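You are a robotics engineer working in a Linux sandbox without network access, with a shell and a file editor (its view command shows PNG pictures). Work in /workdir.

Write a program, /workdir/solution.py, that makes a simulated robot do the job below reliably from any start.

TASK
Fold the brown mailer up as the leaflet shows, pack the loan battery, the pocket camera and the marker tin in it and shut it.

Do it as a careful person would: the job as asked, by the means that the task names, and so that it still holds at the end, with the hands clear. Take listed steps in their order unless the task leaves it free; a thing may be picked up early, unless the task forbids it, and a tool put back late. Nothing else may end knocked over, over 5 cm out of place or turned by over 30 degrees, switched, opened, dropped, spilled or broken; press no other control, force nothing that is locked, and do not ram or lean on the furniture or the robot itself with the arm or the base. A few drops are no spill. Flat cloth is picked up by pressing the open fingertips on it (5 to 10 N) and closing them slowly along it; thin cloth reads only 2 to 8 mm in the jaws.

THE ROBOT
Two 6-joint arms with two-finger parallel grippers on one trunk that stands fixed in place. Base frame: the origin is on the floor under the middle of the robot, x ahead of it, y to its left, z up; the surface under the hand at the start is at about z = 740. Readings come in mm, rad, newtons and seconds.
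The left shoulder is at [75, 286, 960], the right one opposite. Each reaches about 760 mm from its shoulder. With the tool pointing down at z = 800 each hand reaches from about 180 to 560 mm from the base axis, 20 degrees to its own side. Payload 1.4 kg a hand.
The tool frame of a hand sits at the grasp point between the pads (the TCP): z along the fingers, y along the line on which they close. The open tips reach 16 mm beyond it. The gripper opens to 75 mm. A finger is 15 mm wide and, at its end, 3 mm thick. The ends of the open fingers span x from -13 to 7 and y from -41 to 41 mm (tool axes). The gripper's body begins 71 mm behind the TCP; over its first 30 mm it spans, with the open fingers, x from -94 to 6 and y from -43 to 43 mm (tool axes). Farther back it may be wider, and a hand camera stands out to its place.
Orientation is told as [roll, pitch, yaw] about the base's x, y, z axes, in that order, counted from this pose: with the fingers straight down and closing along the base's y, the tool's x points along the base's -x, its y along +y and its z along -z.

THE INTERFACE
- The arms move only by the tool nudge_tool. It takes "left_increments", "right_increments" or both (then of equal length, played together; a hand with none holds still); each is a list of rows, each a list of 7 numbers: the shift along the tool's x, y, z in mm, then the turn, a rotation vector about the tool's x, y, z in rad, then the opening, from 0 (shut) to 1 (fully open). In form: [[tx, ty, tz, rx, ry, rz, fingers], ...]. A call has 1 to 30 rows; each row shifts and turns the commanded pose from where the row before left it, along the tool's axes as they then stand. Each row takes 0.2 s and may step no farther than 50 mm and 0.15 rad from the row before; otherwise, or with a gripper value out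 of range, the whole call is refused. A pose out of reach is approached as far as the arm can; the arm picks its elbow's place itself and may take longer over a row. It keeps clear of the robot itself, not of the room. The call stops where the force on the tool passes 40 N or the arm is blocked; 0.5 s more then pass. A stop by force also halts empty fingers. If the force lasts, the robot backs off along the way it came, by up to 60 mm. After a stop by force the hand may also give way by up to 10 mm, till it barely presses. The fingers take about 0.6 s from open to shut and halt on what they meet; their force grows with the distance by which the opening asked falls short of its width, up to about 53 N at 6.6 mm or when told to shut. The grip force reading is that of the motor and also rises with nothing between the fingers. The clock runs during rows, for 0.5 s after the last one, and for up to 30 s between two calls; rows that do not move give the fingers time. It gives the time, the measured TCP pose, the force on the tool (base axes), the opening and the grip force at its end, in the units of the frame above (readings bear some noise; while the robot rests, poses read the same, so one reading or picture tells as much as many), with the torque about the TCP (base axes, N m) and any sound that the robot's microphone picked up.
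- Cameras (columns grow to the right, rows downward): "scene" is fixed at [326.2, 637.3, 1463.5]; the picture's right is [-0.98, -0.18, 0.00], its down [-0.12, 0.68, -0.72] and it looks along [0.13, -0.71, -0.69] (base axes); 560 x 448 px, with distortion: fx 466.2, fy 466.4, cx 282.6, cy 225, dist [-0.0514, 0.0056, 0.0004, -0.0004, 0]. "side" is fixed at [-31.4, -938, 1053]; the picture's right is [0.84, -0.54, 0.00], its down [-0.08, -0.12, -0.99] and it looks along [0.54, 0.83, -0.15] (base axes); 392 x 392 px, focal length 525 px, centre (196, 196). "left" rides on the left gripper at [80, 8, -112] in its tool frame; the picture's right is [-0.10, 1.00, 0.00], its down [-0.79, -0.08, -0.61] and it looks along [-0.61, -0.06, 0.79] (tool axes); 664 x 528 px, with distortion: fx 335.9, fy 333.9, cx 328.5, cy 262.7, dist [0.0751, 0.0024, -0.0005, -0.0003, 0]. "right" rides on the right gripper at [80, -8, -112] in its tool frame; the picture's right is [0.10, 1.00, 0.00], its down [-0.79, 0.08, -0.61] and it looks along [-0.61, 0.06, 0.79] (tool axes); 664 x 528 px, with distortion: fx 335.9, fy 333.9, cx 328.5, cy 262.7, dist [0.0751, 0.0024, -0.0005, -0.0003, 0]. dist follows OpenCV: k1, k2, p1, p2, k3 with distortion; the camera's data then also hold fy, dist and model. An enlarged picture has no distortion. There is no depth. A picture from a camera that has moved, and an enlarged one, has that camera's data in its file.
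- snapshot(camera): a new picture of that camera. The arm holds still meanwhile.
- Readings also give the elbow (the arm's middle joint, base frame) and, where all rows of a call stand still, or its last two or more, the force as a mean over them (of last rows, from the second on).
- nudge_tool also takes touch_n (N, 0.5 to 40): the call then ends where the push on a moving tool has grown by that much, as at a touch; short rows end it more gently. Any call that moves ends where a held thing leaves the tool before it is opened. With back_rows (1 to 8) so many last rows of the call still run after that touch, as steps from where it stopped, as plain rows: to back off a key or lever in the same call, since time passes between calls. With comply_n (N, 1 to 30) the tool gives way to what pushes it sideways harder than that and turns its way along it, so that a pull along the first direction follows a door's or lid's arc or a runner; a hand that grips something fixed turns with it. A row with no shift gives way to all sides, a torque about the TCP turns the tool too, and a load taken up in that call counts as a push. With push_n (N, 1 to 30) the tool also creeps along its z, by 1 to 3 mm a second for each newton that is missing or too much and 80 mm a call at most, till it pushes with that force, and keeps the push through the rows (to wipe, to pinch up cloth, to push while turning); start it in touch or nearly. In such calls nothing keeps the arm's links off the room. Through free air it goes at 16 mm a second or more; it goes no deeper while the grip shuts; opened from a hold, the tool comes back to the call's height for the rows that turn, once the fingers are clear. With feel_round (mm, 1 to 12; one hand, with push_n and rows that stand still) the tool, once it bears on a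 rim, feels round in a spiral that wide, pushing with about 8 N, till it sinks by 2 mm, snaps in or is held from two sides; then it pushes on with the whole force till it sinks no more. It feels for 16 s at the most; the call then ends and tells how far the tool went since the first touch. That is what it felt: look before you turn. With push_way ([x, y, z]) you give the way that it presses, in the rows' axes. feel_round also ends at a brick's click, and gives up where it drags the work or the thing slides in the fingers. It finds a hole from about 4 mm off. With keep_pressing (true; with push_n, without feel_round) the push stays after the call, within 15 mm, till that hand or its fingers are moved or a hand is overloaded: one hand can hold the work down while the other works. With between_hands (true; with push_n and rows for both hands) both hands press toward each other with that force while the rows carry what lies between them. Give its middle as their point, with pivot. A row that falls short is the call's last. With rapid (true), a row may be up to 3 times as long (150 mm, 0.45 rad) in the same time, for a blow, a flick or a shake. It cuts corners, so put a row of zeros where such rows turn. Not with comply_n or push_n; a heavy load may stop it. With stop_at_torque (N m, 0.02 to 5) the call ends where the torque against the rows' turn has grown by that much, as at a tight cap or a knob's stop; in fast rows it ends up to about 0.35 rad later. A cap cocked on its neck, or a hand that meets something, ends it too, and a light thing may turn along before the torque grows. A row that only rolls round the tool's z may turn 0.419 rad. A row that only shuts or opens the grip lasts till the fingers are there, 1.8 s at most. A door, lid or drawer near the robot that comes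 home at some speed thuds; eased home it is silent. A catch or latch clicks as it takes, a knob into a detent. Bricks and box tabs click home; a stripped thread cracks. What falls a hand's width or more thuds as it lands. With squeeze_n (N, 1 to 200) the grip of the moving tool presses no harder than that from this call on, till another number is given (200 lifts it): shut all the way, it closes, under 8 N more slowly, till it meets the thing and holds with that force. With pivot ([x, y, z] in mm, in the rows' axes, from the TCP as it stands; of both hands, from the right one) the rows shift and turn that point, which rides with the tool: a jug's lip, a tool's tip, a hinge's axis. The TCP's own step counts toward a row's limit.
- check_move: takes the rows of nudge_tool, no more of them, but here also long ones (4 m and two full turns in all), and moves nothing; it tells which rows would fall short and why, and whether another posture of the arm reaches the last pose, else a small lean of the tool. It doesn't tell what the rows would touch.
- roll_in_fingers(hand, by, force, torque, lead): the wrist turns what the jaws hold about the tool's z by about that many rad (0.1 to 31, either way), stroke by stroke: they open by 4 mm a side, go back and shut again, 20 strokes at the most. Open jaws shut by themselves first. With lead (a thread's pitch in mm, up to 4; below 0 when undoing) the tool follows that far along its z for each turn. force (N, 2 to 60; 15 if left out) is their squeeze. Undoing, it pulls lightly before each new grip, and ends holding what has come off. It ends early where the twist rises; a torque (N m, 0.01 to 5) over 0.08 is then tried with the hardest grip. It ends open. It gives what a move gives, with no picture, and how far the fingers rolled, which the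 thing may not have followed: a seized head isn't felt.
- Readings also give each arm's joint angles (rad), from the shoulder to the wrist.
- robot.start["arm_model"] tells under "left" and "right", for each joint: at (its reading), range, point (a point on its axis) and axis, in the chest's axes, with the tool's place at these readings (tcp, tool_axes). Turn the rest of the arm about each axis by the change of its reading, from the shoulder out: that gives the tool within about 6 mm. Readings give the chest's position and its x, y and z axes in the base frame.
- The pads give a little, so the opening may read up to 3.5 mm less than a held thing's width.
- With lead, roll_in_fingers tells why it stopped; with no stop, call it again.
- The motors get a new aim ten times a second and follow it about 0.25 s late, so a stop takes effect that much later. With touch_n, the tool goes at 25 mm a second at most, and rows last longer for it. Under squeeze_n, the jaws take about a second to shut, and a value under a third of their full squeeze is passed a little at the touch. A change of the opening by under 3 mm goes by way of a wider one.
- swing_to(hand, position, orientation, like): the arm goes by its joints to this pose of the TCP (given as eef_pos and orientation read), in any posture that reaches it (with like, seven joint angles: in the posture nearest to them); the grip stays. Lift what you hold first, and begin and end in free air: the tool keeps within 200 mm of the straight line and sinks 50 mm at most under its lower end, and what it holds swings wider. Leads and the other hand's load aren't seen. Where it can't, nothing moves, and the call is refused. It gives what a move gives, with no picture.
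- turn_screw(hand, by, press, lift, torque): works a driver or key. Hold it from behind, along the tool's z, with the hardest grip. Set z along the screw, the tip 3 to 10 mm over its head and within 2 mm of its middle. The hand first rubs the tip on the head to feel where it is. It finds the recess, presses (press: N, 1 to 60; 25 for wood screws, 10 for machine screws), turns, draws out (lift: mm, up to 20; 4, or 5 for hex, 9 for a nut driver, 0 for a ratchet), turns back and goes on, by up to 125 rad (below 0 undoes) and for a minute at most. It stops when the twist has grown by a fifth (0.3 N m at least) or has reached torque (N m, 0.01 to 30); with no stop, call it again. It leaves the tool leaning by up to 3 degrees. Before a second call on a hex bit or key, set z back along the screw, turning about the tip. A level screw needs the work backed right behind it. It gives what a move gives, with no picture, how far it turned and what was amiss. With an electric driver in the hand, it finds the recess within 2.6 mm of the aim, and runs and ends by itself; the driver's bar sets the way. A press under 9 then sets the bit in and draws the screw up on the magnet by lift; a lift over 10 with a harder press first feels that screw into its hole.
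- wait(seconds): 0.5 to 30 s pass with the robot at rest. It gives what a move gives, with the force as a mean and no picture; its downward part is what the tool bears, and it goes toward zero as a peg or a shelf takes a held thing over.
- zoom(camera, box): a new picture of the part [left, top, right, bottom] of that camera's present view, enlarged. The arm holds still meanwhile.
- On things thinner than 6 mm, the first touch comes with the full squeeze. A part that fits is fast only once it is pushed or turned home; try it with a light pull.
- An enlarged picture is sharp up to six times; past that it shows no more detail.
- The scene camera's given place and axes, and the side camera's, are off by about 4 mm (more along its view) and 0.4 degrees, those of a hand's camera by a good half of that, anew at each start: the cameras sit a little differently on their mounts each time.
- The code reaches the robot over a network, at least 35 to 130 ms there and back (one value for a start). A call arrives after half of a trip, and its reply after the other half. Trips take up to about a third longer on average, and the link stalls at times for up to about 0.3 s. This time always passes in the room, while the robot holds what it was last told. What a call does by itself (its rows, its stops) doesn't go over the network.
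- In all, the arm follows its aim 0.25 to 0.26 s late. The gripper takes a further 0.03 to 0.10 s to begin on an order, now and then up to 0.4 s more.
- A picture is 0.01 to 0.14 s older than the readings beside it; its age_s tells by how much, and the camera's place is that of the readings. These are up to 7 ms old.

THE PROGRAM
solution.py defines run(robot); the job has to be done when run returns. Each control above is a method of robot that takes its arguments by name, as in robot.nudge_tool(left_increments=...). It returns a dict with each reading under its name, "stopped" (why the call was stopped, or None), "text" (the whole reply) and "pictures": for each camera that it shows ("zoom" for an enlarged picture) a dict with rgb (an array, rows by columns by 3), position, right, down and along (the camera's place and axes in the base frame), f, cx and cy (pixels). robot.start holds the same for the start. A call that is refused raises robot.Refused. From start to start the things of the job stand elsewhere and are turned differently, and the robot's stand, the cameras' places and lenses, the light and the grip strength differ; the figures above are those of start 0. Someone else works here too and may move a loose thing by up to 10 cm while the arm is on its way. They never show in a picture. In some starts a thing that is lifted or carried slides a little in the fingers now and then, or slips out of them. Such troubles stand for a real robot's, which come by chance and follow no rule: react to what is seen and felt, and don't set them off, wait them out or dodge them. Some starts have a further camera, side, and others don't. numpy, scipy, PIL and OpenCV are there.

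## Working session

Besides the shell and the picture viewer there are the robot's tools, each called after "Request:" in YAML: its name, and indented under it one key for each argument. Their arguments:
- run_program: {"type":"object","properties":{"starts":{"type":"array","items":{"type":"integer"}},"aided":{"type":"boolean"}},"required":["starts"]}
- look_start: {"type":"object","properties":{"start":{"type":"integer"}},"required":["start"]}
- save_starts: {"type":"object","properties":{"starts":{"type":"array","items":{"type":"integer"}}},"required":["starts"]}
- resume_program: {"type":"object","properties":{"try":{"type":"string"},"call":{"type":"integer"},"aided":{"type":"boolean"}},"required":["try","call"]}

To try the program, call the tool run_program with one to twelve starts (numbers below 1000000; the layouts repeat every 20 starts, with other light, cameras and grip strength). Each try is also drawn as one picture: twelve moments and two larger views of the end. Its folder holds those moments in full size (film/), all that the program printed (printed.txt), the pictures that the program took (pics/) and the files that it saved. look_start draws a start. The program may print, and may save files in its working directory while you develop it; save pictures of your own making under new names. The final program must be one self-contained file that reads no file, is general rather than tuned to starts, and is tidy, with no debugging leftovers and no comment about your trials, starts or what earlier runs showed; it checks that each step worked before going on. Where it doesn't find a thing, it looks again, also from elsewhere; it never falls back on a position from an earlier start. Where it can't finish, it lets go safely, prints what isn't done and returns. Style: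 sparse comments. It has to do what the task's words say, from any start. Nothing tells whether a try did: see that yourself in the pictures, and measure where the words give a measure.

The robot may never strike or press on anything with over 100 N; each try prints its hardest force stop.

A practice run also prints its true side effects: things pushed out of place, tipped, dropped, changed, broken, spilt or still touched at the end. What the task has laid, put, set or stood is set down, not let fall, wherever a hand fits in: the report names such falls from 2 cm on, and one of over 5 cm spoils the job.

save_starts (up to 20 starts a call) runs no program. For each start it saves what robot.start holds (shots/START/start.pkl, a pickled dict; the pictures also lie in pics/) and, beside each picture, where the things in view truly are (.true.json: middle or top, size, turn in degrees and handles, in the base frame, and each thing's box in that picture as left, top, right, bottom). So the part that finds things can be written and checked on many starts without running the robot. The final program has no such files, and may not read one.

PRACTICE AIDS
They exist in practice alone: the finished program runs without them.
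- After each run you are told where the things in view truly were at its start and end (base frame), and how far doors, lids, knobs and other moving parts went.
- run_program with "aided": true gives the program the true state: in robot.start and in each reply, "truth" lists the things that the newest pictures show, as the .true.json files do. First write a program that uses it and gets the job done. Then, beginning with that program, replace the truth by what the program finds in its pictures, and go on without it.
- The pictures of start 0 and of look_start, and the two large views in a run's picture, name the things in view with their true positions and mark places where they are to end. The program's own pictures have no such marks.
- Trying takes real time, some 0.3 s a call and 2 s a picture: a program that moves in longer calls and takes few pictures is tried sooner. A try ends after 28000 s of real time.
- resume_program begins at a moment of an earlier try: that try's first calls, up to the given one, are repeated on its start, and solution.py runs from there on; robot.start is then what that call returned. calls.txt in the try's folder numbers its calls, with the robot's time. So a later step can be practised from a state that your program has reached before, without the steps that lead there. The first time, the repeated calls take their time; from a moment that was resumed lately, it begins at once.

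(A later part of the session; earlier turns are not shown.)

```bash
cd /workdir/dev; cat e_setup.py f_track.py g_bench.py
```

```text
# ---------------------------------------------------------------- finding the blank

def viewpoint(rig, hand, spot, distance, lean, twist):
    """A pose from which the hand camera has a spot in the free part of its picture."""
    shoulder = vec(60, 300 * SIDE[hand], 0)
    heading = np.degrees(np.arctan2(*(spot - shoulder)[1::-1]))
    for more in range(0, 45, 5):
        R = leaning(heading, lean + more, twist)
        T = pose(R, spot - distance * R @ unit([-0.36, 0, 1]) - R @ rig[hand].mount[:3, 3])
        if rig[hand].solve(T)[1] > 0.12 and T[2, 3] > TABLE + 65 and apply(T, rig[hand].mount[:3, 3])[0] > 205:
            return T
    return None


def take_views(rig, hand, spot, stances):
    """Looks at a spot from each (distance, lean, twist) in reach; returns (joint angles, play, view) of each."""
    arm, views, lags = rig[hand], [], []
    for stance in stances:
        T = viewpoint(rig, hand, spot, *stance)
        if T is not None:
            rig.play({hand: rig.sweep(hand, T, 1.0) + [(T, 1.0, FREE)]})
            views.append((arm.q, arm.way, rig.look(hand)))
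            lags.append((arm.lead / arm.slack, arm.aim - arm.q))
    rig.play({hand: rig.sweep(hand, parked(hand))})
    if len(views) > 3:
        rig.learn_friction(hand, lags)
    return views


def add_sightings(rig, hand, views, blank):
    for q, play, view in views:
        view.place = rig[hand].true(q) @ rig[hand].mount
        seen = fit_blank(view, blank)
        if seen is not None:
            rig.sightings.append((hand, q, play, len(rig.places), *seen))


def align_scene(rig, blank):
    view = rig.look('scene', apply(blank, [0, 50, 0]), 260)
    seen = fit_blank(view, blank, 25)
    if seen is not None:
        R = rot(np.cross(unit(view.place[:3, :3] @ seen[0][:3, 3]), unit(blank[:3, 3] - view.place[:3, 3])))
        rig.scene_error = about(view.place[:3, 3], rotvec(R)) @ rig.scene_error
        note('scene', difference(inv(blank) @ rig.scene_error @ view.given @ seen[0]) * [1, 1, 1, 57, 57, 57])
    return view


def survey(rig):
    """Finds the blank, and calibrates both arms and their cameras on it."""
    rig.play({hand: rig.sweep(hand, parked(hand), 1.0) for hand in HANDS})
    pictures = [rig.look('scene')]
    for hand in HANDS:
        pictures += [view for *_, view in take_views(rig, hand, vec(460, 170 * SIDE[hand], TABLE), ((400, 0, 0),))]
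    blank, share = find_blank(pictures)
    if share < 0.5:
        raise Unfinished('the mailer was not found')
    for hand in HANDS:
        views = take_views(rig, hand, apply(blank, [0, 25, 0]),
                           ((300, 0, 0), (260, 10, 70), (260, 30, 20), (240, 25, -60), (250, 5, -85), (230, 10, 0)))
        mount = fit_mount([view for *_, view in views], rig[hand].mount)
        if mount is None:
            raise Unfinished('the fingers do not show in the hand camera')
        rig[hand].mount = mount
        add_sightings(rig, hand, views, blank)
    blank = rig.calibrate(blank)
    align_scene(rig, blank)
    return blank


def resurvey(rig, blank):
    """Calibrates further on the blank where it is going to be folded."""
    for hand in HANDS:
        add_sightings(rig, hand, take_views(rig, hand, apply(blank, [-30 * SIDE[hand], 20, 0]),
                                            ((330, 36, 0), (240, 35, -70), (230, 20, 50))), blank)
    blank = rig.calibrate(blank)
    align_scene(rig, blank)
    return blank


# ---------------------------------------------------------------- following the mailer as it is folded

NAMES = list(PANELS)
CORNERS = np.array([np.vstack([p[3], np.repeat(p[3][-1:], 13 - len(p[3]), 0)]) for p in PANELS.values()])


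def lineage(name):
    return [] if name is None else lineage(PANELS[name][0]) + [name]


def panel_edges():
    """Points along all outlines: place, outward normal, panel, and whether the card is cut there."""
    parts = [edge_samples(panel[3], 6) for panel in PANELS.values()]
    points, normals = (np.vstack(x) for x in zip(*parts))
    cut = ~np.any([inside(panel[3], points + 0.7 * normals) for panel in PANELS.values()], 0)
    return points + [0, 0, CARD / 2], normals, np.repeat(np.arange(len(parts)), [len(p[0]) for p in parts]), cut


EDGE_POINTS, EDGE_NORMALS, EDGE_PANEL, EDGE_CUT = panel_edges()
CARRIES = np.array([[a in lineage(b) for b in NAMES] for a in NAMES])


def first_hits(frames, eye, points):
    """How far along the line from the eye to each point (at 1) the nearest panel lies."""
    start = np.einsum('pk,pkj->pj', eye - frames[:, :3, 3], frames[:, :3, :3]) - [0, 0, CARD / 2]
    rays = (points - eye) @ frames[:, :3, :3]
    t = -start[:, 2:] / (rays[..., 2] + 1e-9)
    x, y = start[:, :1] + t * rays[..., 0], start[:, 1:2] + t * rays[..., 1]
    low, high = CORNERS.min(1), CORNERS.max(1)
    p, n = np.nonzero((t > 0) & (x > low[:, :1]) & (x < high[:, :1]) & (y > low[:, 1:]) & (y < high[:, 1:]))
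    a, b, x, y = CORNERS[p, :-1], CORNERS[p, 1:], x[p, n, None], y[p, n, None]
    b = np.concatenate([b[:, :-1], a[:, :1]], 1)
    rise = b[..., 1] - a[..., 1]
    hit = (((a[..., 1] > y) != (b[..., 1] > y))
           & (x < a[..., 0] + (y - a[..., 1]) * (b[..., 0] - a[..., 0]) / np.where(rise == 0, 1e-9, rise))).sum(1) % 2 == 1
    nearest = np.full(len(points), np.inf)
    np.minimum.at(nearest, n[hit], t[p, n][hit])
    return nearest


def edge_layers(view):
    """Per pixel: red tint, strength of lines, card, mat."""
    if not hasattr(view, 'layers'):
        smooth = cv2.GaussianBlur(view.rgb, (0, 0), 1.0)
        light = np.log(cv2.GaussianBlur(view.rgb[..., 1], (0, 0), 0.7) + 12)
        lines = cv2.GaussianBlur(np.hypot(*np.gradient(light)), (0, 0), 1.2)
        view.layers = np.dstack([np.clip(tints(view.rgb)[0], -0.55, 0.25), lines, is_card(smooth), is_mat(smooth)]).astype(np.float32)
    return view.layers


def match_edges(view, frames, reach, chosen=slice(None)):
    """For the model's edges in view: point, panel, normal, how far out along it the edge shows, if found, if it could be."""
    eye, F = view.place[:3, 3], frames[EDGE_PANEL[chosen]]
    P = np.einsum('nij,nj->ni', F[:, :3, :3], EDGE_POINTS[chosen]) + F[:, :3, 3]
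    out = np.einsum('nij,nj->ni', F[:, :3, :3], EDGE_NORMALS[chosen])
    along, distance = np.cross(F[:, :3, 2], out), np.linalg.norm(P - eye, axis=1)
    m = np.cross(P - eye, along) / distance[:, None]
    size = np.linalg.norm(m, axis=1)
    m *= (np.where((m * out).sum(1) < 0, -1, 1) / (size + 1e-9))[:, None]
    own, beyond = (first_hits(frames, eye, np.vstack([P - 0.3 * m, P + 3 * m])).reshape(2, -1) - 1) * distance
    outline = np.isinf(beyond)
    use = (own > -3) & (size > 0.3) & (outline | (EDGE_CUT[chosen] & (beyond > 4))) & ((P - eye) @ view.place[:3, 2] > 0.55 * distance)
    P, m, along, outline, F = (x[use] for x in (P, m, along, outline, F))
    if not len(P):
        return P, EDGE_PANEL[:0], m, np.zeros(0), np.zeros(0, bool), np.zeros(0, bool)
    step = max(0.4, reach / 20)
    side, half = int(round(max(2.4 / step, 2))), int(round(max(0.8 / step, 1)))
    offsets = step * np.arange(-int(reach / step) - side, int(reach / step) + side + 1)
    uv = view.project(P + (outline * CARD / 2 * abs((m * F[:, :3, 2]).sum(1)))[:, None] * m)
    across, tangent = view.project(P + m) - view.project(P), view.project(P + along) - view.project(P)
    line = np.float32(uv[:, None] + across[:, None] * offsets[:, None])
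    red, lines, card, mat = sum(cv2.remap(edge_layers(view), line + np.float32(k * tangent[:, None]), None, cv2.INTER_LINEAR)
                                for k in (-2, 0, 2)).transpose(2, 0, 1) / 3
    drop = (np.roll(red, half, 1) - np.roll(red, -half, 1))[:, side:-side] / 0.15
    ridge = (lines[:, side:-side] - (lines[:, :-2 * side] + lines[:, 2 * side:]) / 2) / 0.012
    score = np.where(outline[:, None], drop, ridge)
    valid = (card[:, :-2 * side] > 0.6) & (np.where(outline[:, None], mat, card)[:, 2 * side:] > 0.6) & (score > 1)
    valid[:, 1:-1] &= (score[:, 1:-1] >= score[:, :-2]) & (score[:, 1:-1] >= score[:, 2:])
    at, height = peaks(score, valid * np.exp(-0.7 * (offsets[side:-side] / reach) ** 2) * np.minimum(1, 4 / np.maximum(score, 1)))
    clear = (card + mat)[:, [0, -1]].min(1) > 0.6
    return P, EDGE_PANEL[chosen][use], m, offsets[side] + step * at, height > 0, clear & (outline | (card[:, -1] > 0.6))


def stacked(place, angles):
    return place @ np.array(list(panel_frames(angles).values()))


def support(views, place, angles, chosen=slice(None), reach=2.4):
    """The numbers of model edge points that the pictures confirm and that they refute."""
    matches = [match_edges(view, stacked(place, angles), reach, chosen) for view in views]
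    return sum(m[4].sum() for m in matches), sum((m[5] & ~m[4]).sum() for m in matches)


def refine(views, place, angles, spreads, reaches, slip=15.0):
    """Fits the place and the creases named in spreads to the edges; returns them with the standard errors."""
    free = [NAMES.index(name) for name in spreads]
    x0 = np.r_[place[:2, 3], np.degrees(yaw_of(place)), [angles.get(name, 0) for name in spreads]]
    x, prior = x0.copy(), np.diag(np.r_[slip, slip, slip / 2, list(spreads.values())] ** -2.0)
    for reach in reaches:
        frames = stacked(place, angles)
        P, panel, m, miss, found, _ = (np.concatenate(a) for a in zip(*[match_edges(view, frames, reach) for view in views]))
        P, panel, m, miss = P[found], panel[found], m[found], miss[found]
        turns = [(place[:3, 3], UP, True)] + [(apply(frames[i], PANELS[NAMES[i]][1]), frames[i, :3, :3] @ PANELS[NAMES[i]][2],
                                               CARRIES[i, panel]) for i in free]
        J = np.column_stack([m[:, :2]] + [(np.cross(axis, P - at) * m).sum(1) * moved * np.pi / 180 for at, axis, moved in turns])
        step = np.zeros(len(x))
        for scale in np.array([0.8, 0.4, 0.25, 0.2]) * reach:
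            weight = 0.25 / (1 + ((miss - J @ step) / max(scale, 0.6)) ** 2) / max(scale, 0.6) ** 2
            normal = J.T @ (J * weight[:, None]) + prior
            step = np.linalg.solve(normal, J.T @ (weight * miss) + prior @ (x0 - x))
        x += step
        place, angles = planar(x[0], x[1], np.radians(x[2])), {**angles, **dict(zip(spreads, x[3:]))}
    return place, angles, dict(zip(('x', 'y', 'yaw', *spreads), np.sqrt(np.diag(np.linalg.inv(normal)))))


def track(views, place, angles, ranges, locked):
    """The mailer's place and crease angles. Creases named in ranges are searched there; the rest stay near their values."""
    place, angles, _ = refine(views, place, angles, {}, (30, 20, 12, 8, 5))
    loose = {name: 3.0 for name in NAMES[1:] if abs(angles[name]) > 1 and name not in locked}
    for name, (low, high) in ranges.items():
        chosen, tries = CARRIES[NAMES.index(name), EDGE_PANEL], np.arange(low, high + 1, 5.0)
        scores = [np.dot(support(views, place, {**angles, name: a}, chosen, 4), (1, -0.7)) - abs(a - angles.get(name, 0)) / 30 for a in tries]
        angles = {**angles, name: tries[np.argmax(scores)]}
        loose[name] = 8.0
    return refine(views, place, angles, loose, (8, 5, 3, 2.4))


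# ---------------------------------------------------------------- working at the mailer
# Side s is +1 for the right hand, which works at +u, and -1 for the left. Moves are written for the right hand
# and mirrored for the left. An attitude is (heading, lean, twist) in degrees; heading 0 points along v, 90 along -u.

HAND = {1: 'right', -1: 'left'}


def way(angle):
    return vec(np.cos(np.radians(angle)), np.sin(np.radians(angle)))


def shut_fingers():
    """Points on the outside of the shut fingers, in the tool frame."""
    z = np.r_[15.6, 14, np.arange(12, -58, -2.0)]
    back = np.interp(-z, [-15.6, -12, 10, 40, 58], [-6, -10, -32, -62, -90])
    half = np.interp(-z, [-15.6, -12, 10, 40, 58], [2.4, 3.8, 7.7, 20, 30])
    return np.vstack([np.column_stack([6 + t * (back - 6), s * half, z]) for t in np.linspace(0, 1, 6) for s in (1, -1)])


FINGERS = shut_fingers()
MARK = {1: '+', -1: '-'}


class Bench:
    def __init__(self, rig, place):
        self.rig, self.place = rig, place
        self.angles = dict.fromkeys(NAMES[1:], 0.0)
        self.locked = []
        self.holds = {}
        self.things = {}

    def tip(self, s, point, attitude, contact=TIP):
        heading, lean, twist, outward = (*attitude, 0)[:4]
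        R = self.place[:3, :3] @ rot([0, s * np.radians(outward), 0]) @ leaning(90 + s * heading, lean, s * twist)
        return pose(R, apply(self.place, np.multiply(point, [s, 1, 1])) - R @ np.multiply(contact, [1, s, 1]))

    def behind(self, s, panel, angles, spot, attitude, force=0.0, fixed='base', face=-1):
        """The pose and push with which the shut fingers bear on a panel's outer face, their tip behind a spot of it."""
        frames = panel_frames(angles)
        F = self.place @ inv(frames[fixed]) @ frames[panel]
        T = self.tip(s, (0, 0, 0), attitude)
        T = shifted(T, apply(F, [s * spot[0], spot[1], CARD / 2]) - apply(T, TIP))
        points = apply(inv(F) @ T, FINGERS)
        depth = (-face * (points[inside(PANELS[panel][3], points), 2] - CARD / 2)).max() + CARD / 2
        return shifted(T, face * depth * F[:3, 2]), -face * force * F[:3, 2]

    def push(self, s, *force):
        return self.place[:3, :3] @ np.multiply(force, [s, 1, 1])

    def reached(self, s, contact=TIP):
        return apply(inv(self.place) @ self.rig[HAND[s]].pose, np.multiply(contact, [1, s, 1])) * [s, 1, 1]

    def go(self, s, *stops, **pace):
        self.rig.move(HAND[s], *stops, **pace)

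    def bring(self, s, T, grip=None, above=30, clear=110):
        """Takes a hand over the top to a pose; it travels at the given height above the table at least."""
        rig, hand = self.rig, HAND[s]
        grip = rig[hand].grip if grip is None else grip
        self.holds.pop(s, None)
        now, over = rig[hand].target, shifted(T, above * UP)
        up, down = (shifted(X, max(0, TABLE + clear - X[2, 3]) * UP) for X in (now, over))
        path = rig.line(hand, FREE, up)
        if rig[hand].lost:
            rig.play({hand: path})
            rig.settle(hand)
            path = []
        rig.play({hand: path + rig.sweep(hand, down, grip, up) + [(X, grip, FREE) for X in between(down, over, 25)]})
        rig.settle(hand)
        if above:
            rig.move(hand, T, step=12)

    def shift(self, s, *by, **pace):
        self.holds.pop(s, None)
        self.go(s, FREE, shifted(self.rig[HAND[s]].target, self.push(s, *by)), **pace)

    def hold(self, s, spot, attitude=(50, 36, 0), clear=110):
        """Presses the card down with the shut fingers."""
        if self.holds.get(s) != spot:
            self.bring(s, self.tip(s, (*spot, CARD + 1.0), attitude, (4, 0, 15.6)), 0.0, 15, clear)
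            self.go(s, -14 * UP)
            self.holds[s] = spot
            note('hold', s, self.reached(s, (4, 0, 15.6)) - [*spot, CARD])

    def pinch(self, s, squeeze=40):
        """Shuts the fingers on card."""
        width = self.rig.grasp(HAND[s], squeeze)
        show(self, 'pinched %.1f' % width)
        if width < 0.5:
            raise Mishap('the fingers missed the card')

    def watch(self, s, attitude=(62, 36, 0), distance=340):
        """Takes a hand out of the way, to where its camera has the mailer in view."""
        arm = self.rig[HAND[s]]
        R = self.tip(s, (0, 0, 0), attitude)[:3, :3]
        T = pose(R, apply(self.place, [-15 * s, 10, 50]) - R @ (distance * unit([-0.36, 0, 1]) + arm.mount[:3, 3]))
        if gap(T, arm.target)[0] > 25:
            self.bring(s, T, 1.0, 0, 130)

    def let_go(self):
        """Draws both hands back along their fingers, opening them a little first if they pinch."""
        self.holds = {}
        for s, hand in HAND.items():
            arm = self.rig[hand]
            if self.reached(s)[2] < 230:
                grip = min(1.0, self.rig.width(hand) / 75 + 0.15) if self.rig.width(hand) > 0.5 else 0.0
                try:
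                    self.go(s, FREE, grip, shifted(arm.target @ pose(p=[0, 0, -55]), 15 * UP), step=12)
                except Mishap:
                    pass

    def inspect(self, ranges={}):
        """Measures the mailer anew; creases named in ranges may have come to lie anywhere in them."""
        free = [s for s in HAND if s not in self.holds]
        for s in free:
            self.watch(s)
        views = [self.rig.look('scene', apply(self.place, [0, 30, 40]), 230)] + [self.rig.look(HAND[s]) for s in free]
        self.place, self.angles, errors = track(views, self.place, self.angles, ranges, self.locked)

    def ensure(self, what, done, act, ranges, tries=3, needed=True):
        """Acts till the measured crease angles say that it is done."""
        for _ in range(tries):
            if done(self.angles):
                return
            note('STEP', what)
            try:
                act()
            except Mishap as mishap:
                print('While trying to ' + what + ':', mishap)
                self.let_go()
            self.inspect(ranges)
        if needed and not done(self.angles):
            raise Unfinished('could not ' + what)


def between(A, B, step):
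    n = int(np.ceil(gap(A, B)[0] / step))
    return [blend(A, B, (i + 1) / n) for i in range(n)]


def heading_to(hand, p):
    return np.degrees(np.arctan2(p[1] - 300 * SIDE[hand], p[0] - 60))


def distance_to(hand, p):
    return np.hypot(p[0] - 60, p[1] - 300 * SIDE[hand])


# ---------------------------------------------------------------- sliding the blank

BLANK_MIDDLE = vec(0, 50, 0)
DRAG_SPOTS = [vec(s * u, v, CARD) for s in (1, -1) for u, v in ((178, 0), (122, 0), (60, -77), (115, -72), (115, 75), (105, 165), (50, 222))]


def on_the_way(start, goal, t):
    """The blank's pose part of the way to a goal, turning about its middle."""
    a, b = apply(start, BLANK_MIDDLE), apply(goal, BLANK_MIDDLE)
    yaw = yaw_of(start) + t * wrap(yaw_of(goal) - yaw_of(start))
    return planar(*(a + t * (b - a))[:2], yaw) @ pose(p=-BLANK_MIDDLE)


def drag_pose(hand, p):
    R = leaning(heading_to(hand, p), np.clip((distance_to(hand, p) - 215) / 6, 0, 38))
    return pose(R, p - R @ [4, 0, 15.6])


def drag_room(left, right, edge):
    """How much room two pressing fingertips have to spare, in mm."""
    return min(left[1] - right[1] - 130, np.linalg.norm(left - right) - 220, left[0] - edge - 25, right[0] - edge - 25,
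               *(min(575 - distance_to(h, p), distance_to(h, p) - 235, p[0] - 235) for h, p in zip(HANDS, (left, right))))


def plan_drag(start, goal, edge):
    """The two spots that carry the blank farthest toward the goal, and the share of the way."""
    shares, best = np.linspace(0, 1, 21), (0, 0, None)
    tracks = [[apply(on_the_way(start, goal, t), spot) for t in shares] for spot in DRAG_SPOTS]
    for a, left in zip(DRAG_SPOTS, tracks):
        for b, right in zip(DRAG_SPOTS, tracks):
            room = np.minimum.accumulate([drag_room(p, q, edge) for p, q in zip(left, right)])
            if room[0] > 0:
                last = (room > 0).sum() - 1
                best = max(best, (shares[last], min(room[last], 40) + np.linalg.norm(a - b) / 5, (a, b)), key=lambda x: x[:2])
    return best[2], best[0]


def drag(bench, goal, edge, press=6.0, friction=0.5):
    rig, start = bench.rig, bench.place
    spots, share = plan_drag(start, goal, edge)
    if not share:
        raise Unfinished('the blank cannot be reached with both hands')
    tracks = {hand: [apply(on_the_way(start, goal, t), spot) for t in np.linspace(0, share, 41)] for hand, spot in zip(HANDS, spots)}
    length = max(np.linalg.norm(np.diff(track, axis=0), axis=1).sum() for track in tracks.values())
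    first = {hand: drag_pose(hand, tracks[hand][0]) for hand in HANDS}
    rig.play({hand: rig.sweep(hand, shifted(first[hand], 70 * UP), 0.0) for hand in HANDS})
    rig.play({hand: rig.line(hand, shifted(first[hand], 15 * UP), first[hand], -press * UP, step=14) for hand in HANDS})
    shares = np.linspace(0, share, int(length / 9) + 3)
    paths = {}
    for hand, spot in zip(HANDS, spots):
        track = np.array([apply(on_the_way(start, goal, t), spot) for t in shares])
        steps = np.diff(track, axis=0)
        pulls = steps / np.maximum(np.linalg.norm(steps, axis=1), 2)[:, None] * friction * press
        paths[hand] = [(drag_pose(hand, p), 0.0, pull - press * UP) for p, pull in zip(track[1:], pulls)]
        paths[hand].append(paths[hand][-1])
    rig.play(paths)
    ends = [apply(rig[hand].pose, [4, 0, 15.6]) for hand in HANDS]
    note('drag', spots, share, [e - tracks[h][-1] for h, e in zip(HANDS, ends)])
    rig.play({hand: rig.line(hand, (drag_pose(hand, p), FREE), shifted(drag_pose(hand, p), 70 * UP)) for hand, p in zip(HANDS, ends)})
    bench.place = on_the_way(start, goal, share)
```

```bash
cd /workdir/dev; cat h_items.py k_job.py
```

```text
# ---------------------------------------------------------------- seeing the three things
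# A thing's frame: origin on the table under its middle (the camera's: of its body), x along its length or its lens.

THINGS = {'battery': (70, 40, 26), 'camera': (36, 36, 28), 'tin': (46, 46, 24)}
CIRCLE = np.array([[*way(a), 0] for a in range(0, 360, 15)])


def corners(name):
    """The corners of what stands out in colour: the body, or the top of the mirroring tin."""
    length, width, height = THINGS[name]
    if name == 'tin':
        return CIRCLE * width / 2 + height * UP
    return np.array([[x * length / 2, y * width / 2, z * height] for x in (-1, 1) for y in (-1, 1) for z in (0, 1)])


def footprint(name):
    length, width, _ = THINGS[name]
    if name == 'tin':
        return CIRCLE[::3] * width / 2
    body = [[x * length / 2, y * width / 2, 0] for x in (-1, 0, 1) for y in (-1, 0, 1)]
    return np.array(body + [[36, -11, 0], [36, 11, 0]] * (name == 'camera'))


def is_yellow(rgb):
    red, blue = tints(rgb)
    return (blue < -0.75) & (red > -0.05) & (red < 0.36) & (rgb[..., 1] > 35)


def is_red(rgb):
    red, blue = tints(rgb)
    return (red > 0.42) & (abs(blue + 0.07) < 0.2) & (rgb[..., 0] > 60)


def is_grey(rgb, least=45):
    red, blue = tints(rgb)
    return (red > -0.26) & (red < 0.12) & (abs(blue + 0.02) < 0.13) & (rgb[..., 1] > least)


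def blobs(view, name):
    """Spots on the table where the view shows a patch of the thing's colour and size."""
    rgb = from_above(view, THINGS[name][2])
    mask, close, trim, least, most = {'battery': (is_yellow(rgb), 9, 3, 500, 7000), 'tin': (is_red(rgb), 5, 3, 150, 1600),
                                      'camera': (is_grey(rgb, 135), 3, 7, 500, 3600)}[name]
    mask = cv2.morphologyEx(np.uint8(mask), cv2.MORPH_CLOSE, np.ones((close, close), np.uint8))
    _, _, stats, middles = cv2.connectedComponentsWithStats(cv2.morphologyEx(mask, cv2.MORPH_OPEN, np.ones((trim, trim), np.uint8)))
    return [GRID[0, 0, :2] + m[::-1] * GRID_STEP for m, area in zip(middles, stats[:, 4] * GRID_STEP ** 2) if least < area < most]


def match_outline(view, name, place, reach):
    """Points of the thing's outline, where they show in the picture, the normals there, and if found or hidden."""
    P = corners(name)
    ring = P[cv2.convexHull(np.float32(view.project(apply(place, P))), returnPoints=False)[:, 0]]
    rows = [(a + (b - a) * (i + 0.5) / n, unit(b - a)) for a, b in zip(ring, np.roll(ring, -1, 0))
            for n in [max(1, int(np.linalg.norm(b - a) / 5))] for i in range(n)]
    points, along = (np.array(x) for x in zip(*rows))
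    T = inv(view.place) @ place
    pixels = view.focal[0] / np.linalg.norm(T[:3, 3])
    uv, n, offsets, rgb = view.profiles(T, points, along, (points - P.mean(0)) / 30, (reach + 3) * pixels, pixels / 2)
    own = is_yellow(rgb) if name == 'battery' else is_grey(rgb) | is_red(rgb) * (name == 'tin')
    ground = ~own & (rgb.max(2) > 60) if name == 'battery' else is_mat(rgb) | is_card(rgb)
    share = rgb / rgb.sum(2, keepdims=True)
    change = np.linalg.norm(share[:, 8:-4] - share[:, 4:-8], axis=2)
    at, height = peaks(change, own[:, 1:-11] & ground[:, 11:-1])
    return points, uv + n * (offsets[6] + pixels / 2 * at)[:, None], n, height > 0.02, rgb[:, len(offsets) // 2].max(1) < 60


def fit_thing(view, name, place):
    """The thing's place near a guess, and the share of its outline that bears it out."""
    for reach in (12, 7, 4, 2.5):
        points, seen, n, found, _ = match_outline(view, name, place, reach)
        if found.sum() < 8:
            return place, 0.0

        def misses(x):
            return ((view.project(apply(place @ planar(x[0], x[1], x[2] / 25 * (name != 'tin'), 0), points)) - seen) * n).sum(1)[found]
        r, step = misses(np.zeros(3)), np.zeros(3)
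        J = np.column_stack([misses(d) - r for d in np.eye(3)])
        for _ in range(4):
            weight = 1 / (1 + ((r + J @ step) / np.abs(J).max() / reach * 4) ** 2)
            step = -np.linalg.solve(J.T @ (J * weight[:, None]) + 0.02 * np.eye(3), J.T @ (weight * r))
        place = place @ planar(step[0], step[1], step[2] / 25, 0)
    *_, found, hidden = match_outline(view, name, place, 1.5)
    return place, found.sum() / max((found | ~hidden).sum(), 0.7 * len(found))


def top_colours(view, name, place, points):
    return view.colours(view.project(apply(place, points))[None])[0]


def find_thing(view, name):
    """The thing's place and how well it fits, or None."""
    best = None
    for spot in blobs(view, name):
        starts = {'battery': range(0, 180, 30), 'camera': range(0, 90, 30), 'tin': (0,)}[name]
        place, share = max((fit_thing(view, name, planar(*spot, np.radians(yaw))) for yaw in starts), key=lambda fit: fit[1])
        top = top_colours(view, name, place, np.vstack([CIRCLE * r for r in (5, 10, 14)]) + THINGS[name][2] * UP)
        if name == 'camera':
            lens = np.array([[x, y, z] for x in (24, 29, 34) for y, z in ((-6, 17), (0, 23), (6, 17))])
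            turns = [place @ planar(0, 0, k * np.pi / 2, 0) for k in range(4)]
            dark = [(top_colours(view, name, T, lens).max(1) < 0.42 * np.median(top)).mean() for T in turns]
            place, share = turns[np.argmax(dark)], share * (is_grey(top, 120).mean() > 0.7) * (max(dark) > 0.3)
        if share > (0.55 if best is None else best[1]) and (name != 'tin' or is_red(top).mean() > 0.15):
            best = place, share
    return best


# ---------------------------------------------------------------- handling the things

PACKING_LEAN = 33
HAND_BULK = np.array([[x, y, z] for y in (-43, 0, 43) for x, z in ((6, -71), (-45, -71), (-94, -71), (-94, -100), (-75, -150), (-44, -200))]
                     + [[x, y, z] for x in (45, 106) for y in (-24, 24) for z in (-102, -138)], float)


def hand_points(T, width):
    fingers = FINGERS[::5] + np.sign(FINGERS[::5, 1:2]) * [0, width / 2, 0]
    return apply(T, np.vstack([fingers, fingers * [1, -1, 1], HAND_BULK]))


def room(bench, s, T, width, ignore=None):
    """What a hand has to spare at a pose, as a share of what it should have: in reach, and from robot, mailer and things."""
    P = hand_points(T, width)
    frames = stacked(bench.place, bench.angles)[EDGE_PANEL[::2]]
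    card = np.einsum('nij,nj->ni', frames[:, :3, :3], EDGE_POINTS[::2]) + frames[:, :3, 3]
    others = [apply(place, footprint(name) + z * UP) for name, place in bench.things.items() if name != ignore for z in (12, 27)]
    obstacles = np.vstack([card[card[:, 2] > TABLE + 12], *others, [[0, 0, 0]]])
    return min(*(bench.rig[HAND[s]].solve(shifted(T, z * UP))[1] / 0.3 for z in (0, 60)), (P[:, 0].min() - 175) / 25,
               (cdist(P, obstacles).min() - 8) / 12)


def grasp_pose(place, turn, lean, tilt=0.0):
    R = place[:3, :3] @ rot([0, 0, np.radians(turn)]) @ rot([np.radians(tilt), 0, 0]) @ leaning(0, lean)
    return pose(R, place[:3, 3] + (15 + 6 * way(lean)[1]) * UP - R @ [0, 0, 9])


def grasps(bench, name, place, packing):
    """The ways to grasp a thing there, best first, as (room, side, turn, lean)."""
    turns = {'battery': range(0, 360, 180), 'camera': range(0, 360, 180 if packing else 90), 'tin': range(0, 360, 20)}[name]
    found = []
    for s, hand in HAND.items():
        for turn in turns:
            aside = abs(wrap(yaw_of(place) + np.radians(turn - heading_to(hand, place[:3, 3]))))
            for lean in (PACKING_LEAN,) if packing else (PACKING_LEAN, 20, 6, 41):
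                if aside < 2.1 and distance_to(hand, place[:3, 3]) < 720:
                    spare = room(bench, s, grasp_pose(place, turn, lean), opening_for(name, turn), name)
                    rank = min(spare, 1) - 0.1 * aside - abs(lean - 28) / 100 - 0.5 * (name == 'camera' and turn % 180 > 0)
                    found.append((rank, spare, s, turn, lean))
    return [grasp[1:] for grasp in sorted(found, reverse=True) if grasp[1] > 0.1]


def width_for(name, turn):
    return 54 if name == 'camera' and turn % 180 else THINGS[name][1]


def opening_for(name, turn):
    return min(75, width_for(name, turn) + 24)


def gripped(name, place, turn):
    """The spot of a thing that comes between the fingers."""
    return place @ pose(p=[9 * (width_for(name, turn) == 54), 0, 0])


def go_round(bench, s, grip=None):
    """Takes a hand to the side of the mailer, if its lid is up."""
    if bench.angles['back'] > 45:
        bench.bring(s, bench.tip(s, (235, -10, 140), (10, 30, 0)), grip, 0, 110)


def look_at(bench, spot, distance):
    """A picture of a spot by the hand that is nearer to it; None if it cannot get there."""
    s = 1 if spot[1] < bench.place[1, 3] else -1
    for farther, lean, twist in [(d, lean, twist) for d in (0, 50, 110) for twist in (0, -45, 45) for lean in (5, 25)]:
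        T = viewpoint(bench.rig, HAND[s], vec(*spot[:2], TABLE), distance + farther, lean, twist)
        if T is not None and room(bench, s, T, 75) > 0.4:
            if bench.reached(s)[0] < 150:
                go_round(bench, s)
            bench.bring(s, T, 1.0, 0, 100)
            return bench.rig.look(HAND[s])
    return None


def locate(bench, name):
    """Finds a thing with a hand camera: where it was, else where the scene camera shows it, else all over the mat."""
    def spots():
        if name in bench.things:
            yield bench.things.pop(name)[:3, 3], 220
        found = find_thing(bench.rig.look('scene', vec(bench.table.edge + 220, bench.table.middle, TABLE), 380), name)
        if found is not None:
            yield found[0][:3, 3], 220
        for y in (bench.table.right + 70, bench.table.left - 70, bench.table.middle):
            for x in (110, 300):
                yield vec(bench.table.edge + x, y), 330
    for spot, distance in spots():
        for _ in range(2):
            view = look_at(bench, spot, distance)
            found = None if view is None else find_thing(view, name)
            if found is None:
                break
            bench.things[name] = found[0]
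            if np.linalg.norm(found[0][:2, 3] - spot[:2]) < 45:
                break
            spot, distance = found[0][:3, 3], 220
        if name in bench.things:
            return bench.things[name]
    raise Unfinished('the ' + name + ' was not found')


def take(bench, name, s, turn, lean):
    """Grasps and lifts a thing, if it is still where it was seen."""
    rig, hand, place = bench.rig, HAND[s], bench.things[name]
    T = grasp_pose(gripped(name, place, turn), turn, lean)
    bench.bring(s, shifted(T, 45 * UP), opening_for(name, turn) / 75, 0, 80)
    now, share = fit_thing(rig.look(hand), name, place)
    note('hover', name, round(share, 2), difference(inv(place) @ now)[[0, 1, 5]] * [1, 1, 57])
    if share < 0.35 or gap(now, place)[0] > 9:
        raise Mishap('it has moved')
    bench.go(s, T, step=10)
    rig.grasp(hand, 30)
    bench.go(s, shifted(T, 60 * UP), step=12)
    check_hold(bench, name, s, turn)


def check_hold(bench, name, s, turn):
    note('width', name, bench.rig.width(HAND[s]))
    if abs(bench.rig.width(HAND[s]) + 1.5 - width_for(name, turn)) > 5:
        raise Mishap('it is not in the fingers')


def put(bench, name, s, turn, T, spare, above):
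    bench.bring(s, shifted(T, above * UP), None, 0, 90)
    check_hold(bench, name, s, turn)
    bench.go(s, shifted(T, 10 * UP), (T, -1.5 * UP), step=7)
    note('put', name, apply(inv(T), bench.rig[HAND[s]].pose[:3, 3]))
    bench.go(s, FREE)
    bench.go(s, min(1.0, (width_for(name, turn) + 2 * spare) / 75))
    bench.go(s, shifted(T, (above + 15) * UP), step=12)


# ---------------------------------------------------------------- making room

class Table:
    """The mat, and how far each spot of it is from anything else."""

    def __init__(self, views, blank):
        mat = np.any([is_mat(from_above(view)) for view in views], 0) | (blank_mask(blank, GRID.shape[:2], GRID[0, 0, :2], GRID_STEP) > 0)
        _, labels, stats, _ = cv2.connectedComponentsWithStats(cv2.morphologyEx(np.uint8(mat), cv2.MORPH_OPEN, np.ones((7, 7), np.uint8)))
        mat = labels == 1 + stats[1:, 4].argmax()
        x, y = GRID[..., 0], GRID[..., 1]
        bare = mat & (cv2.dilate(blank_mask(blank, mat.shape, GRID[0, 0, :2], GRID_STEP), np.ones((11, 11), np.uint8)) == 0)
        self.edge = x[bare.sum(1) > 25, 0].min() - 12
        self.right, self.left = y[0, bare.sum(0) > 25][[0, -1]]
        self.middle = (self.right + self.left) / 2
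        near = (x > self.edge) & (x < self.edge + 395) & (y > self.right - 12) & (y < self.left + 45)
        self.clearance = cv2.distanceTransform(np.uint8(near | mat), cv2.DIST_L2, 3) * GRID_STEP

    def spare(self, points):
        rows, columns = np.moveaxis(np.int32((points[..., :2] - GRID[0, 0, :2]) / GRID_STEP), -1, 0)
        return self.clearance[np.clip(rows, 0, len(GRID) - 1), np.clip(columns, 0, GRID.shape[1] - 1)]


# Where the blank lies and the hands pass low, as (u, u, v, v) in the mailer frame, with +u on the leading side.
BLANK_ZONES = ((-204, 204, -52, 52), (-141, 141, -103, 103), (-132, 132, 103, 200), (-84, 84, 200, 249))
BACK_ZONES = BLANK_ZONES + ((-266, 238, -60, 60), (100, 305, 122, 238), (130, 215, 60, 122))
SIDE_ZONES = ((-266, 376, -76, 26), (-266, 238, -76, 60), (-238, 232, -76, 100), (-212, 212, -103, 152), (215, 320, -190, -130))


def outside(points, zones):
    """How far points lie outside all zones, each given as (mailer place, leading side, rectangles)."""
    least = np.full(points.shape[:-1], np.inf)
    for place, s, boxes in zones:
        u, v, _ = np.moveaxis(apply(inv(place), points), -1, 0)
        for u0, u1, v0, v1 in boxes:
            du, dv = np.maximum(u0 - s * u, s * u - u1), np.maximum(v0 - v, v - v1)
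            least = np.minimum(least, np.minimum(np.maximum(du, dv), 0) + np.hypot(np.maximum(du, 0), np.maximum(dv, 0)))
    return least


def find_spot(bench, name, grasp, zones, wishes):
    """Where a hand can set a thing down outside the zones, best also outside the wished ones, and pick it up for packing."""
    s, turn, lean = grasp
    hand, spots = HAND[s], GRID[::4, ::4].reshape(-1, 3)
    spots = spots[(bench.table.spare(spots) > 30) & (abs(distance_to(hand, spots.T) - 420) < 240) & (outside(spots, zones) > 20)]
    options = []
    for aside in (0, -30, 30, -60, 60):
        yaws = np.radians(heading_to(hand, spots.T) + aside - turn)
        points = spots[:, None] + np.einsum('nij,kj->nki', Rotation.from_euler('z', yaws[:, None]).as_matrix(), footprint(name))
        far = np.clip((spots[:, 0] - bench.table.edge - 330) / 3, 0, 15)
        spare = np.minimum(outside(points, zones), bench.table.spare(points) - 6 - far[:, None]).min(1)
        rank = np.minimum(spare, 15) + np.clip(outside(points, wishes).min(1), -10, 15) - abs(aside) / 30
        rank -= np.linalg.norm(spots - bench.things[name][:3, 3], axis=1) / 150
        for other, place in bench.things.items():
            if other != name:
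                rank -= np.clip(95 - np.linalg.norm(spots - place[:3, 3], axis=1), 0, None) / 2
        options += [(r, *spot[:2], yaw) for r, spot, yaw in zip(rank[spare > 2], spots[spare > 2], yaws[spare > 2])]
    for _, *where in sorted(options, reverse=True)[:900]:
        place = planar(*where)
        if room(bench, s, grasp_pose(gripped(name, place, turn), turn, lean), width_for(name, turn) + 14, name) > 0.3:
            if grasps(bench, name, place, True):
                return place
    return None


def move_aside(bench, name, zones, wishes=()):
    for s, turn, lean in [grasp[1:] for grasp in grasps(bench, name, bench.things[name], False)][:4]:
        place = find_spot(bench, name, (s, turn, lean), zones, wishes)
        if place is not None:
            take(bench, name, s, turn, lean)
            put(bench, name, s, turn, grasp_pose(gripped(name, place, turn), turn, lean), 7, 35)
            bench.things[name] = place
            return
    raise Mishap('there is no way to move it aside')


def clear_zones(bench, zones, wishes=()):
    """Moves the things out of the zones."""
    def in_the_way(name):
        return outside(apply(bench.things[name], footprint(name)), zones).min() < 1
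    for name in list(THINGS) * 3:
        if in_the_way(name):
            try:
                locate(bench, name)
                if in_the_way(name):
                    move_aside(bench, name, zones, wishes)
                    locate(bench, name)
            except Mishap as mishap:
                print('While trying to move the ' + name + ':', mishap)
                bench.let_go()
    if any(in_the_way(name) for name in THINGS):
        raise Unfinished('could not make room for folding')
    for s, hand in HAND.items():
        go_round(bench, s)
        bench.bring(s, parked(hand), 1.0, 0)


# ---------------------------------------------------------------- the job

SLOTS = {'battery': (-1, 50.5, 3), 'camera': (1, 52.5, 4), 'tin': (1, 2, 8)}


def slide_to(bench, goal, zones):
    """Clears the way and drags the mailer to the goal; it turns where it has room to."""
    for _ in range(7):
        distance, angle = gap(bench.place, goal)
        if distance < 9 and angle < 0.05:
            return
        stop = goal
        if angle > 0.7:
            middle = apply(goal, BLANK_MIDDLE)
            stop = shifted(goal, [min(0, bench.table.edge + 165 - middle[0]), 0, 0])
        swept = [(on_the_way(bench.place, stop, t), 1, BLANK_ZONES) for t in np.linspace(0, 1, 13)]
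        clear_zones(bench, swept, zones)
        try:
            drag(bench, stop, bench.table.edge)
        except Mishap as mishap:
            print('While trying to slide the mailer:', mishap)
            bench.let_go()
        bench.inspect()
    if gap(bench.place, goal)[0] > 25 or gap(bench.place, goal)[1] > 0.15:
        raise Unfinished('could not slide the mailer into place')


def packed(bench, name):
    u, v, _ = np.abs(apply(inv(bench.place) @ bench.things[name], footprint(name))).max(0)
    return u < 92 and v < 54


def pack(bench, name):
    """Sets a thing down in its slot, with the hand leaning away from the lid and from the nearer side wall."""
    locate(bench, name)
    if not grasps(bench, name, bench.things[name], True):
        move_aside(bench, name, [(bench.place, 1, ((-170, 170, -90, 110),))])
        locate(bench, name)
    if not grasps(bench, name, bench.things[name], True):
        raise Mishap('it cannot be grasped')
    _, s, turn, lean = grasps(bench, name, bench.things[name], True)[0]
    side, u, v = SLOTS[name]
    v -= 9 * way(turn)[0] * (name == 'camera')
    place = bench.place @ planar(side * u, v, np.radians(90 - turn), CARD)
    take(bench, name, s, turn, lean)
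    go_round(bench, s)
    put(bench, name, s, turn, grasp_pose(place, turn, lean, -4 * side * (u > 20)), 2.2, 62)
    bench.things[name] = place
    bench.shift(s, 15, -25, 25)


def pack_all(bench):
    for name in THINGS:
        for _ in range(4):
            bench.inspect()
            try:
                pack(bench, name)
                show(bench, 'packed ' + name)
                break
            except Mishap as mishap:
                print('While trying to pack the ' + name + ':', mishap)
                bench.let_go()
            for s in HAND:
                go_round(bench, s)
        else:
            raise Unfinished('could not pack the ' + name)
    bench.inspect()


def set_up(bench):
    """Finds the mat and the things; returns the side that leads in folding, and where to fold the back and the rest."""
    rig = bench.rig
    views = [rig.look('scene')]
    for hand in HANDS:
        views += [view for x in (400, 560) for *_, view in take_views(rig, hand, vec(x, 240 * SIDE[hand], TABLE), ((340, 0, 0),))]
    table = bench.table = Table(views, bench.place)
    for name in THINGS:
        found = [fit for fit in (find_thing(view, name) for view in views[1:]) if fit is not None]
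        if found:
            bench.things[name] = max(found, key=lambda fit: fit[1])[0]
    for name in THINGS:
        if name not in bench.things:
            locate(bench, name)
    y = np.clip(table.middle / 4, -15, 25)
    first = planar(np.clip(405, table.edge + 88, table.edge + 150), y, -np.pi / 2)
    return 1 if table.middle < -30 else -1, first, first if first[0, 3] > 390 else planar(405, y, -np.pi / 2)


def prepare(bench):
    s, first, second = set_up(bench)
    note('table', bench.table.edge, bench.table.right, bench.table.left, s, first[:2, 3])
    slide_to(bench, first, [(first, s, BACK_ZONES), (second, s, SIDE_ZONES)])
    clear_zones(bench, [(bench.place, s, BACK_ZONES)], [(second, s, SIDE_ZONES)])
    clear_zones(bench, [(bench.place, s, BACK_ZONES), (bench.place, s, SIDE_ZONES)][:1 + (first is second)])
    bench.place = resurvey(bench.rig, bench.place)
    anchor(bench)
    bench.inspect()
    return s, second


def fold_and_pack(bench, s, second):
    fold_back(bench, s)
    if bench.place[0, 3] < 384:
        bench.shift(-s, 40, 0, 50)
        slide_to(bench, second, [(second, s, SIDE_ZONES)])
        clear_zones(bench, [(bench.place, s, SIDE_ZONES)])
    fold_front_and_ears(bench, s)
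    fold_sides(bench, s)
    pack_all(bench)
    shut(bench, s)
```

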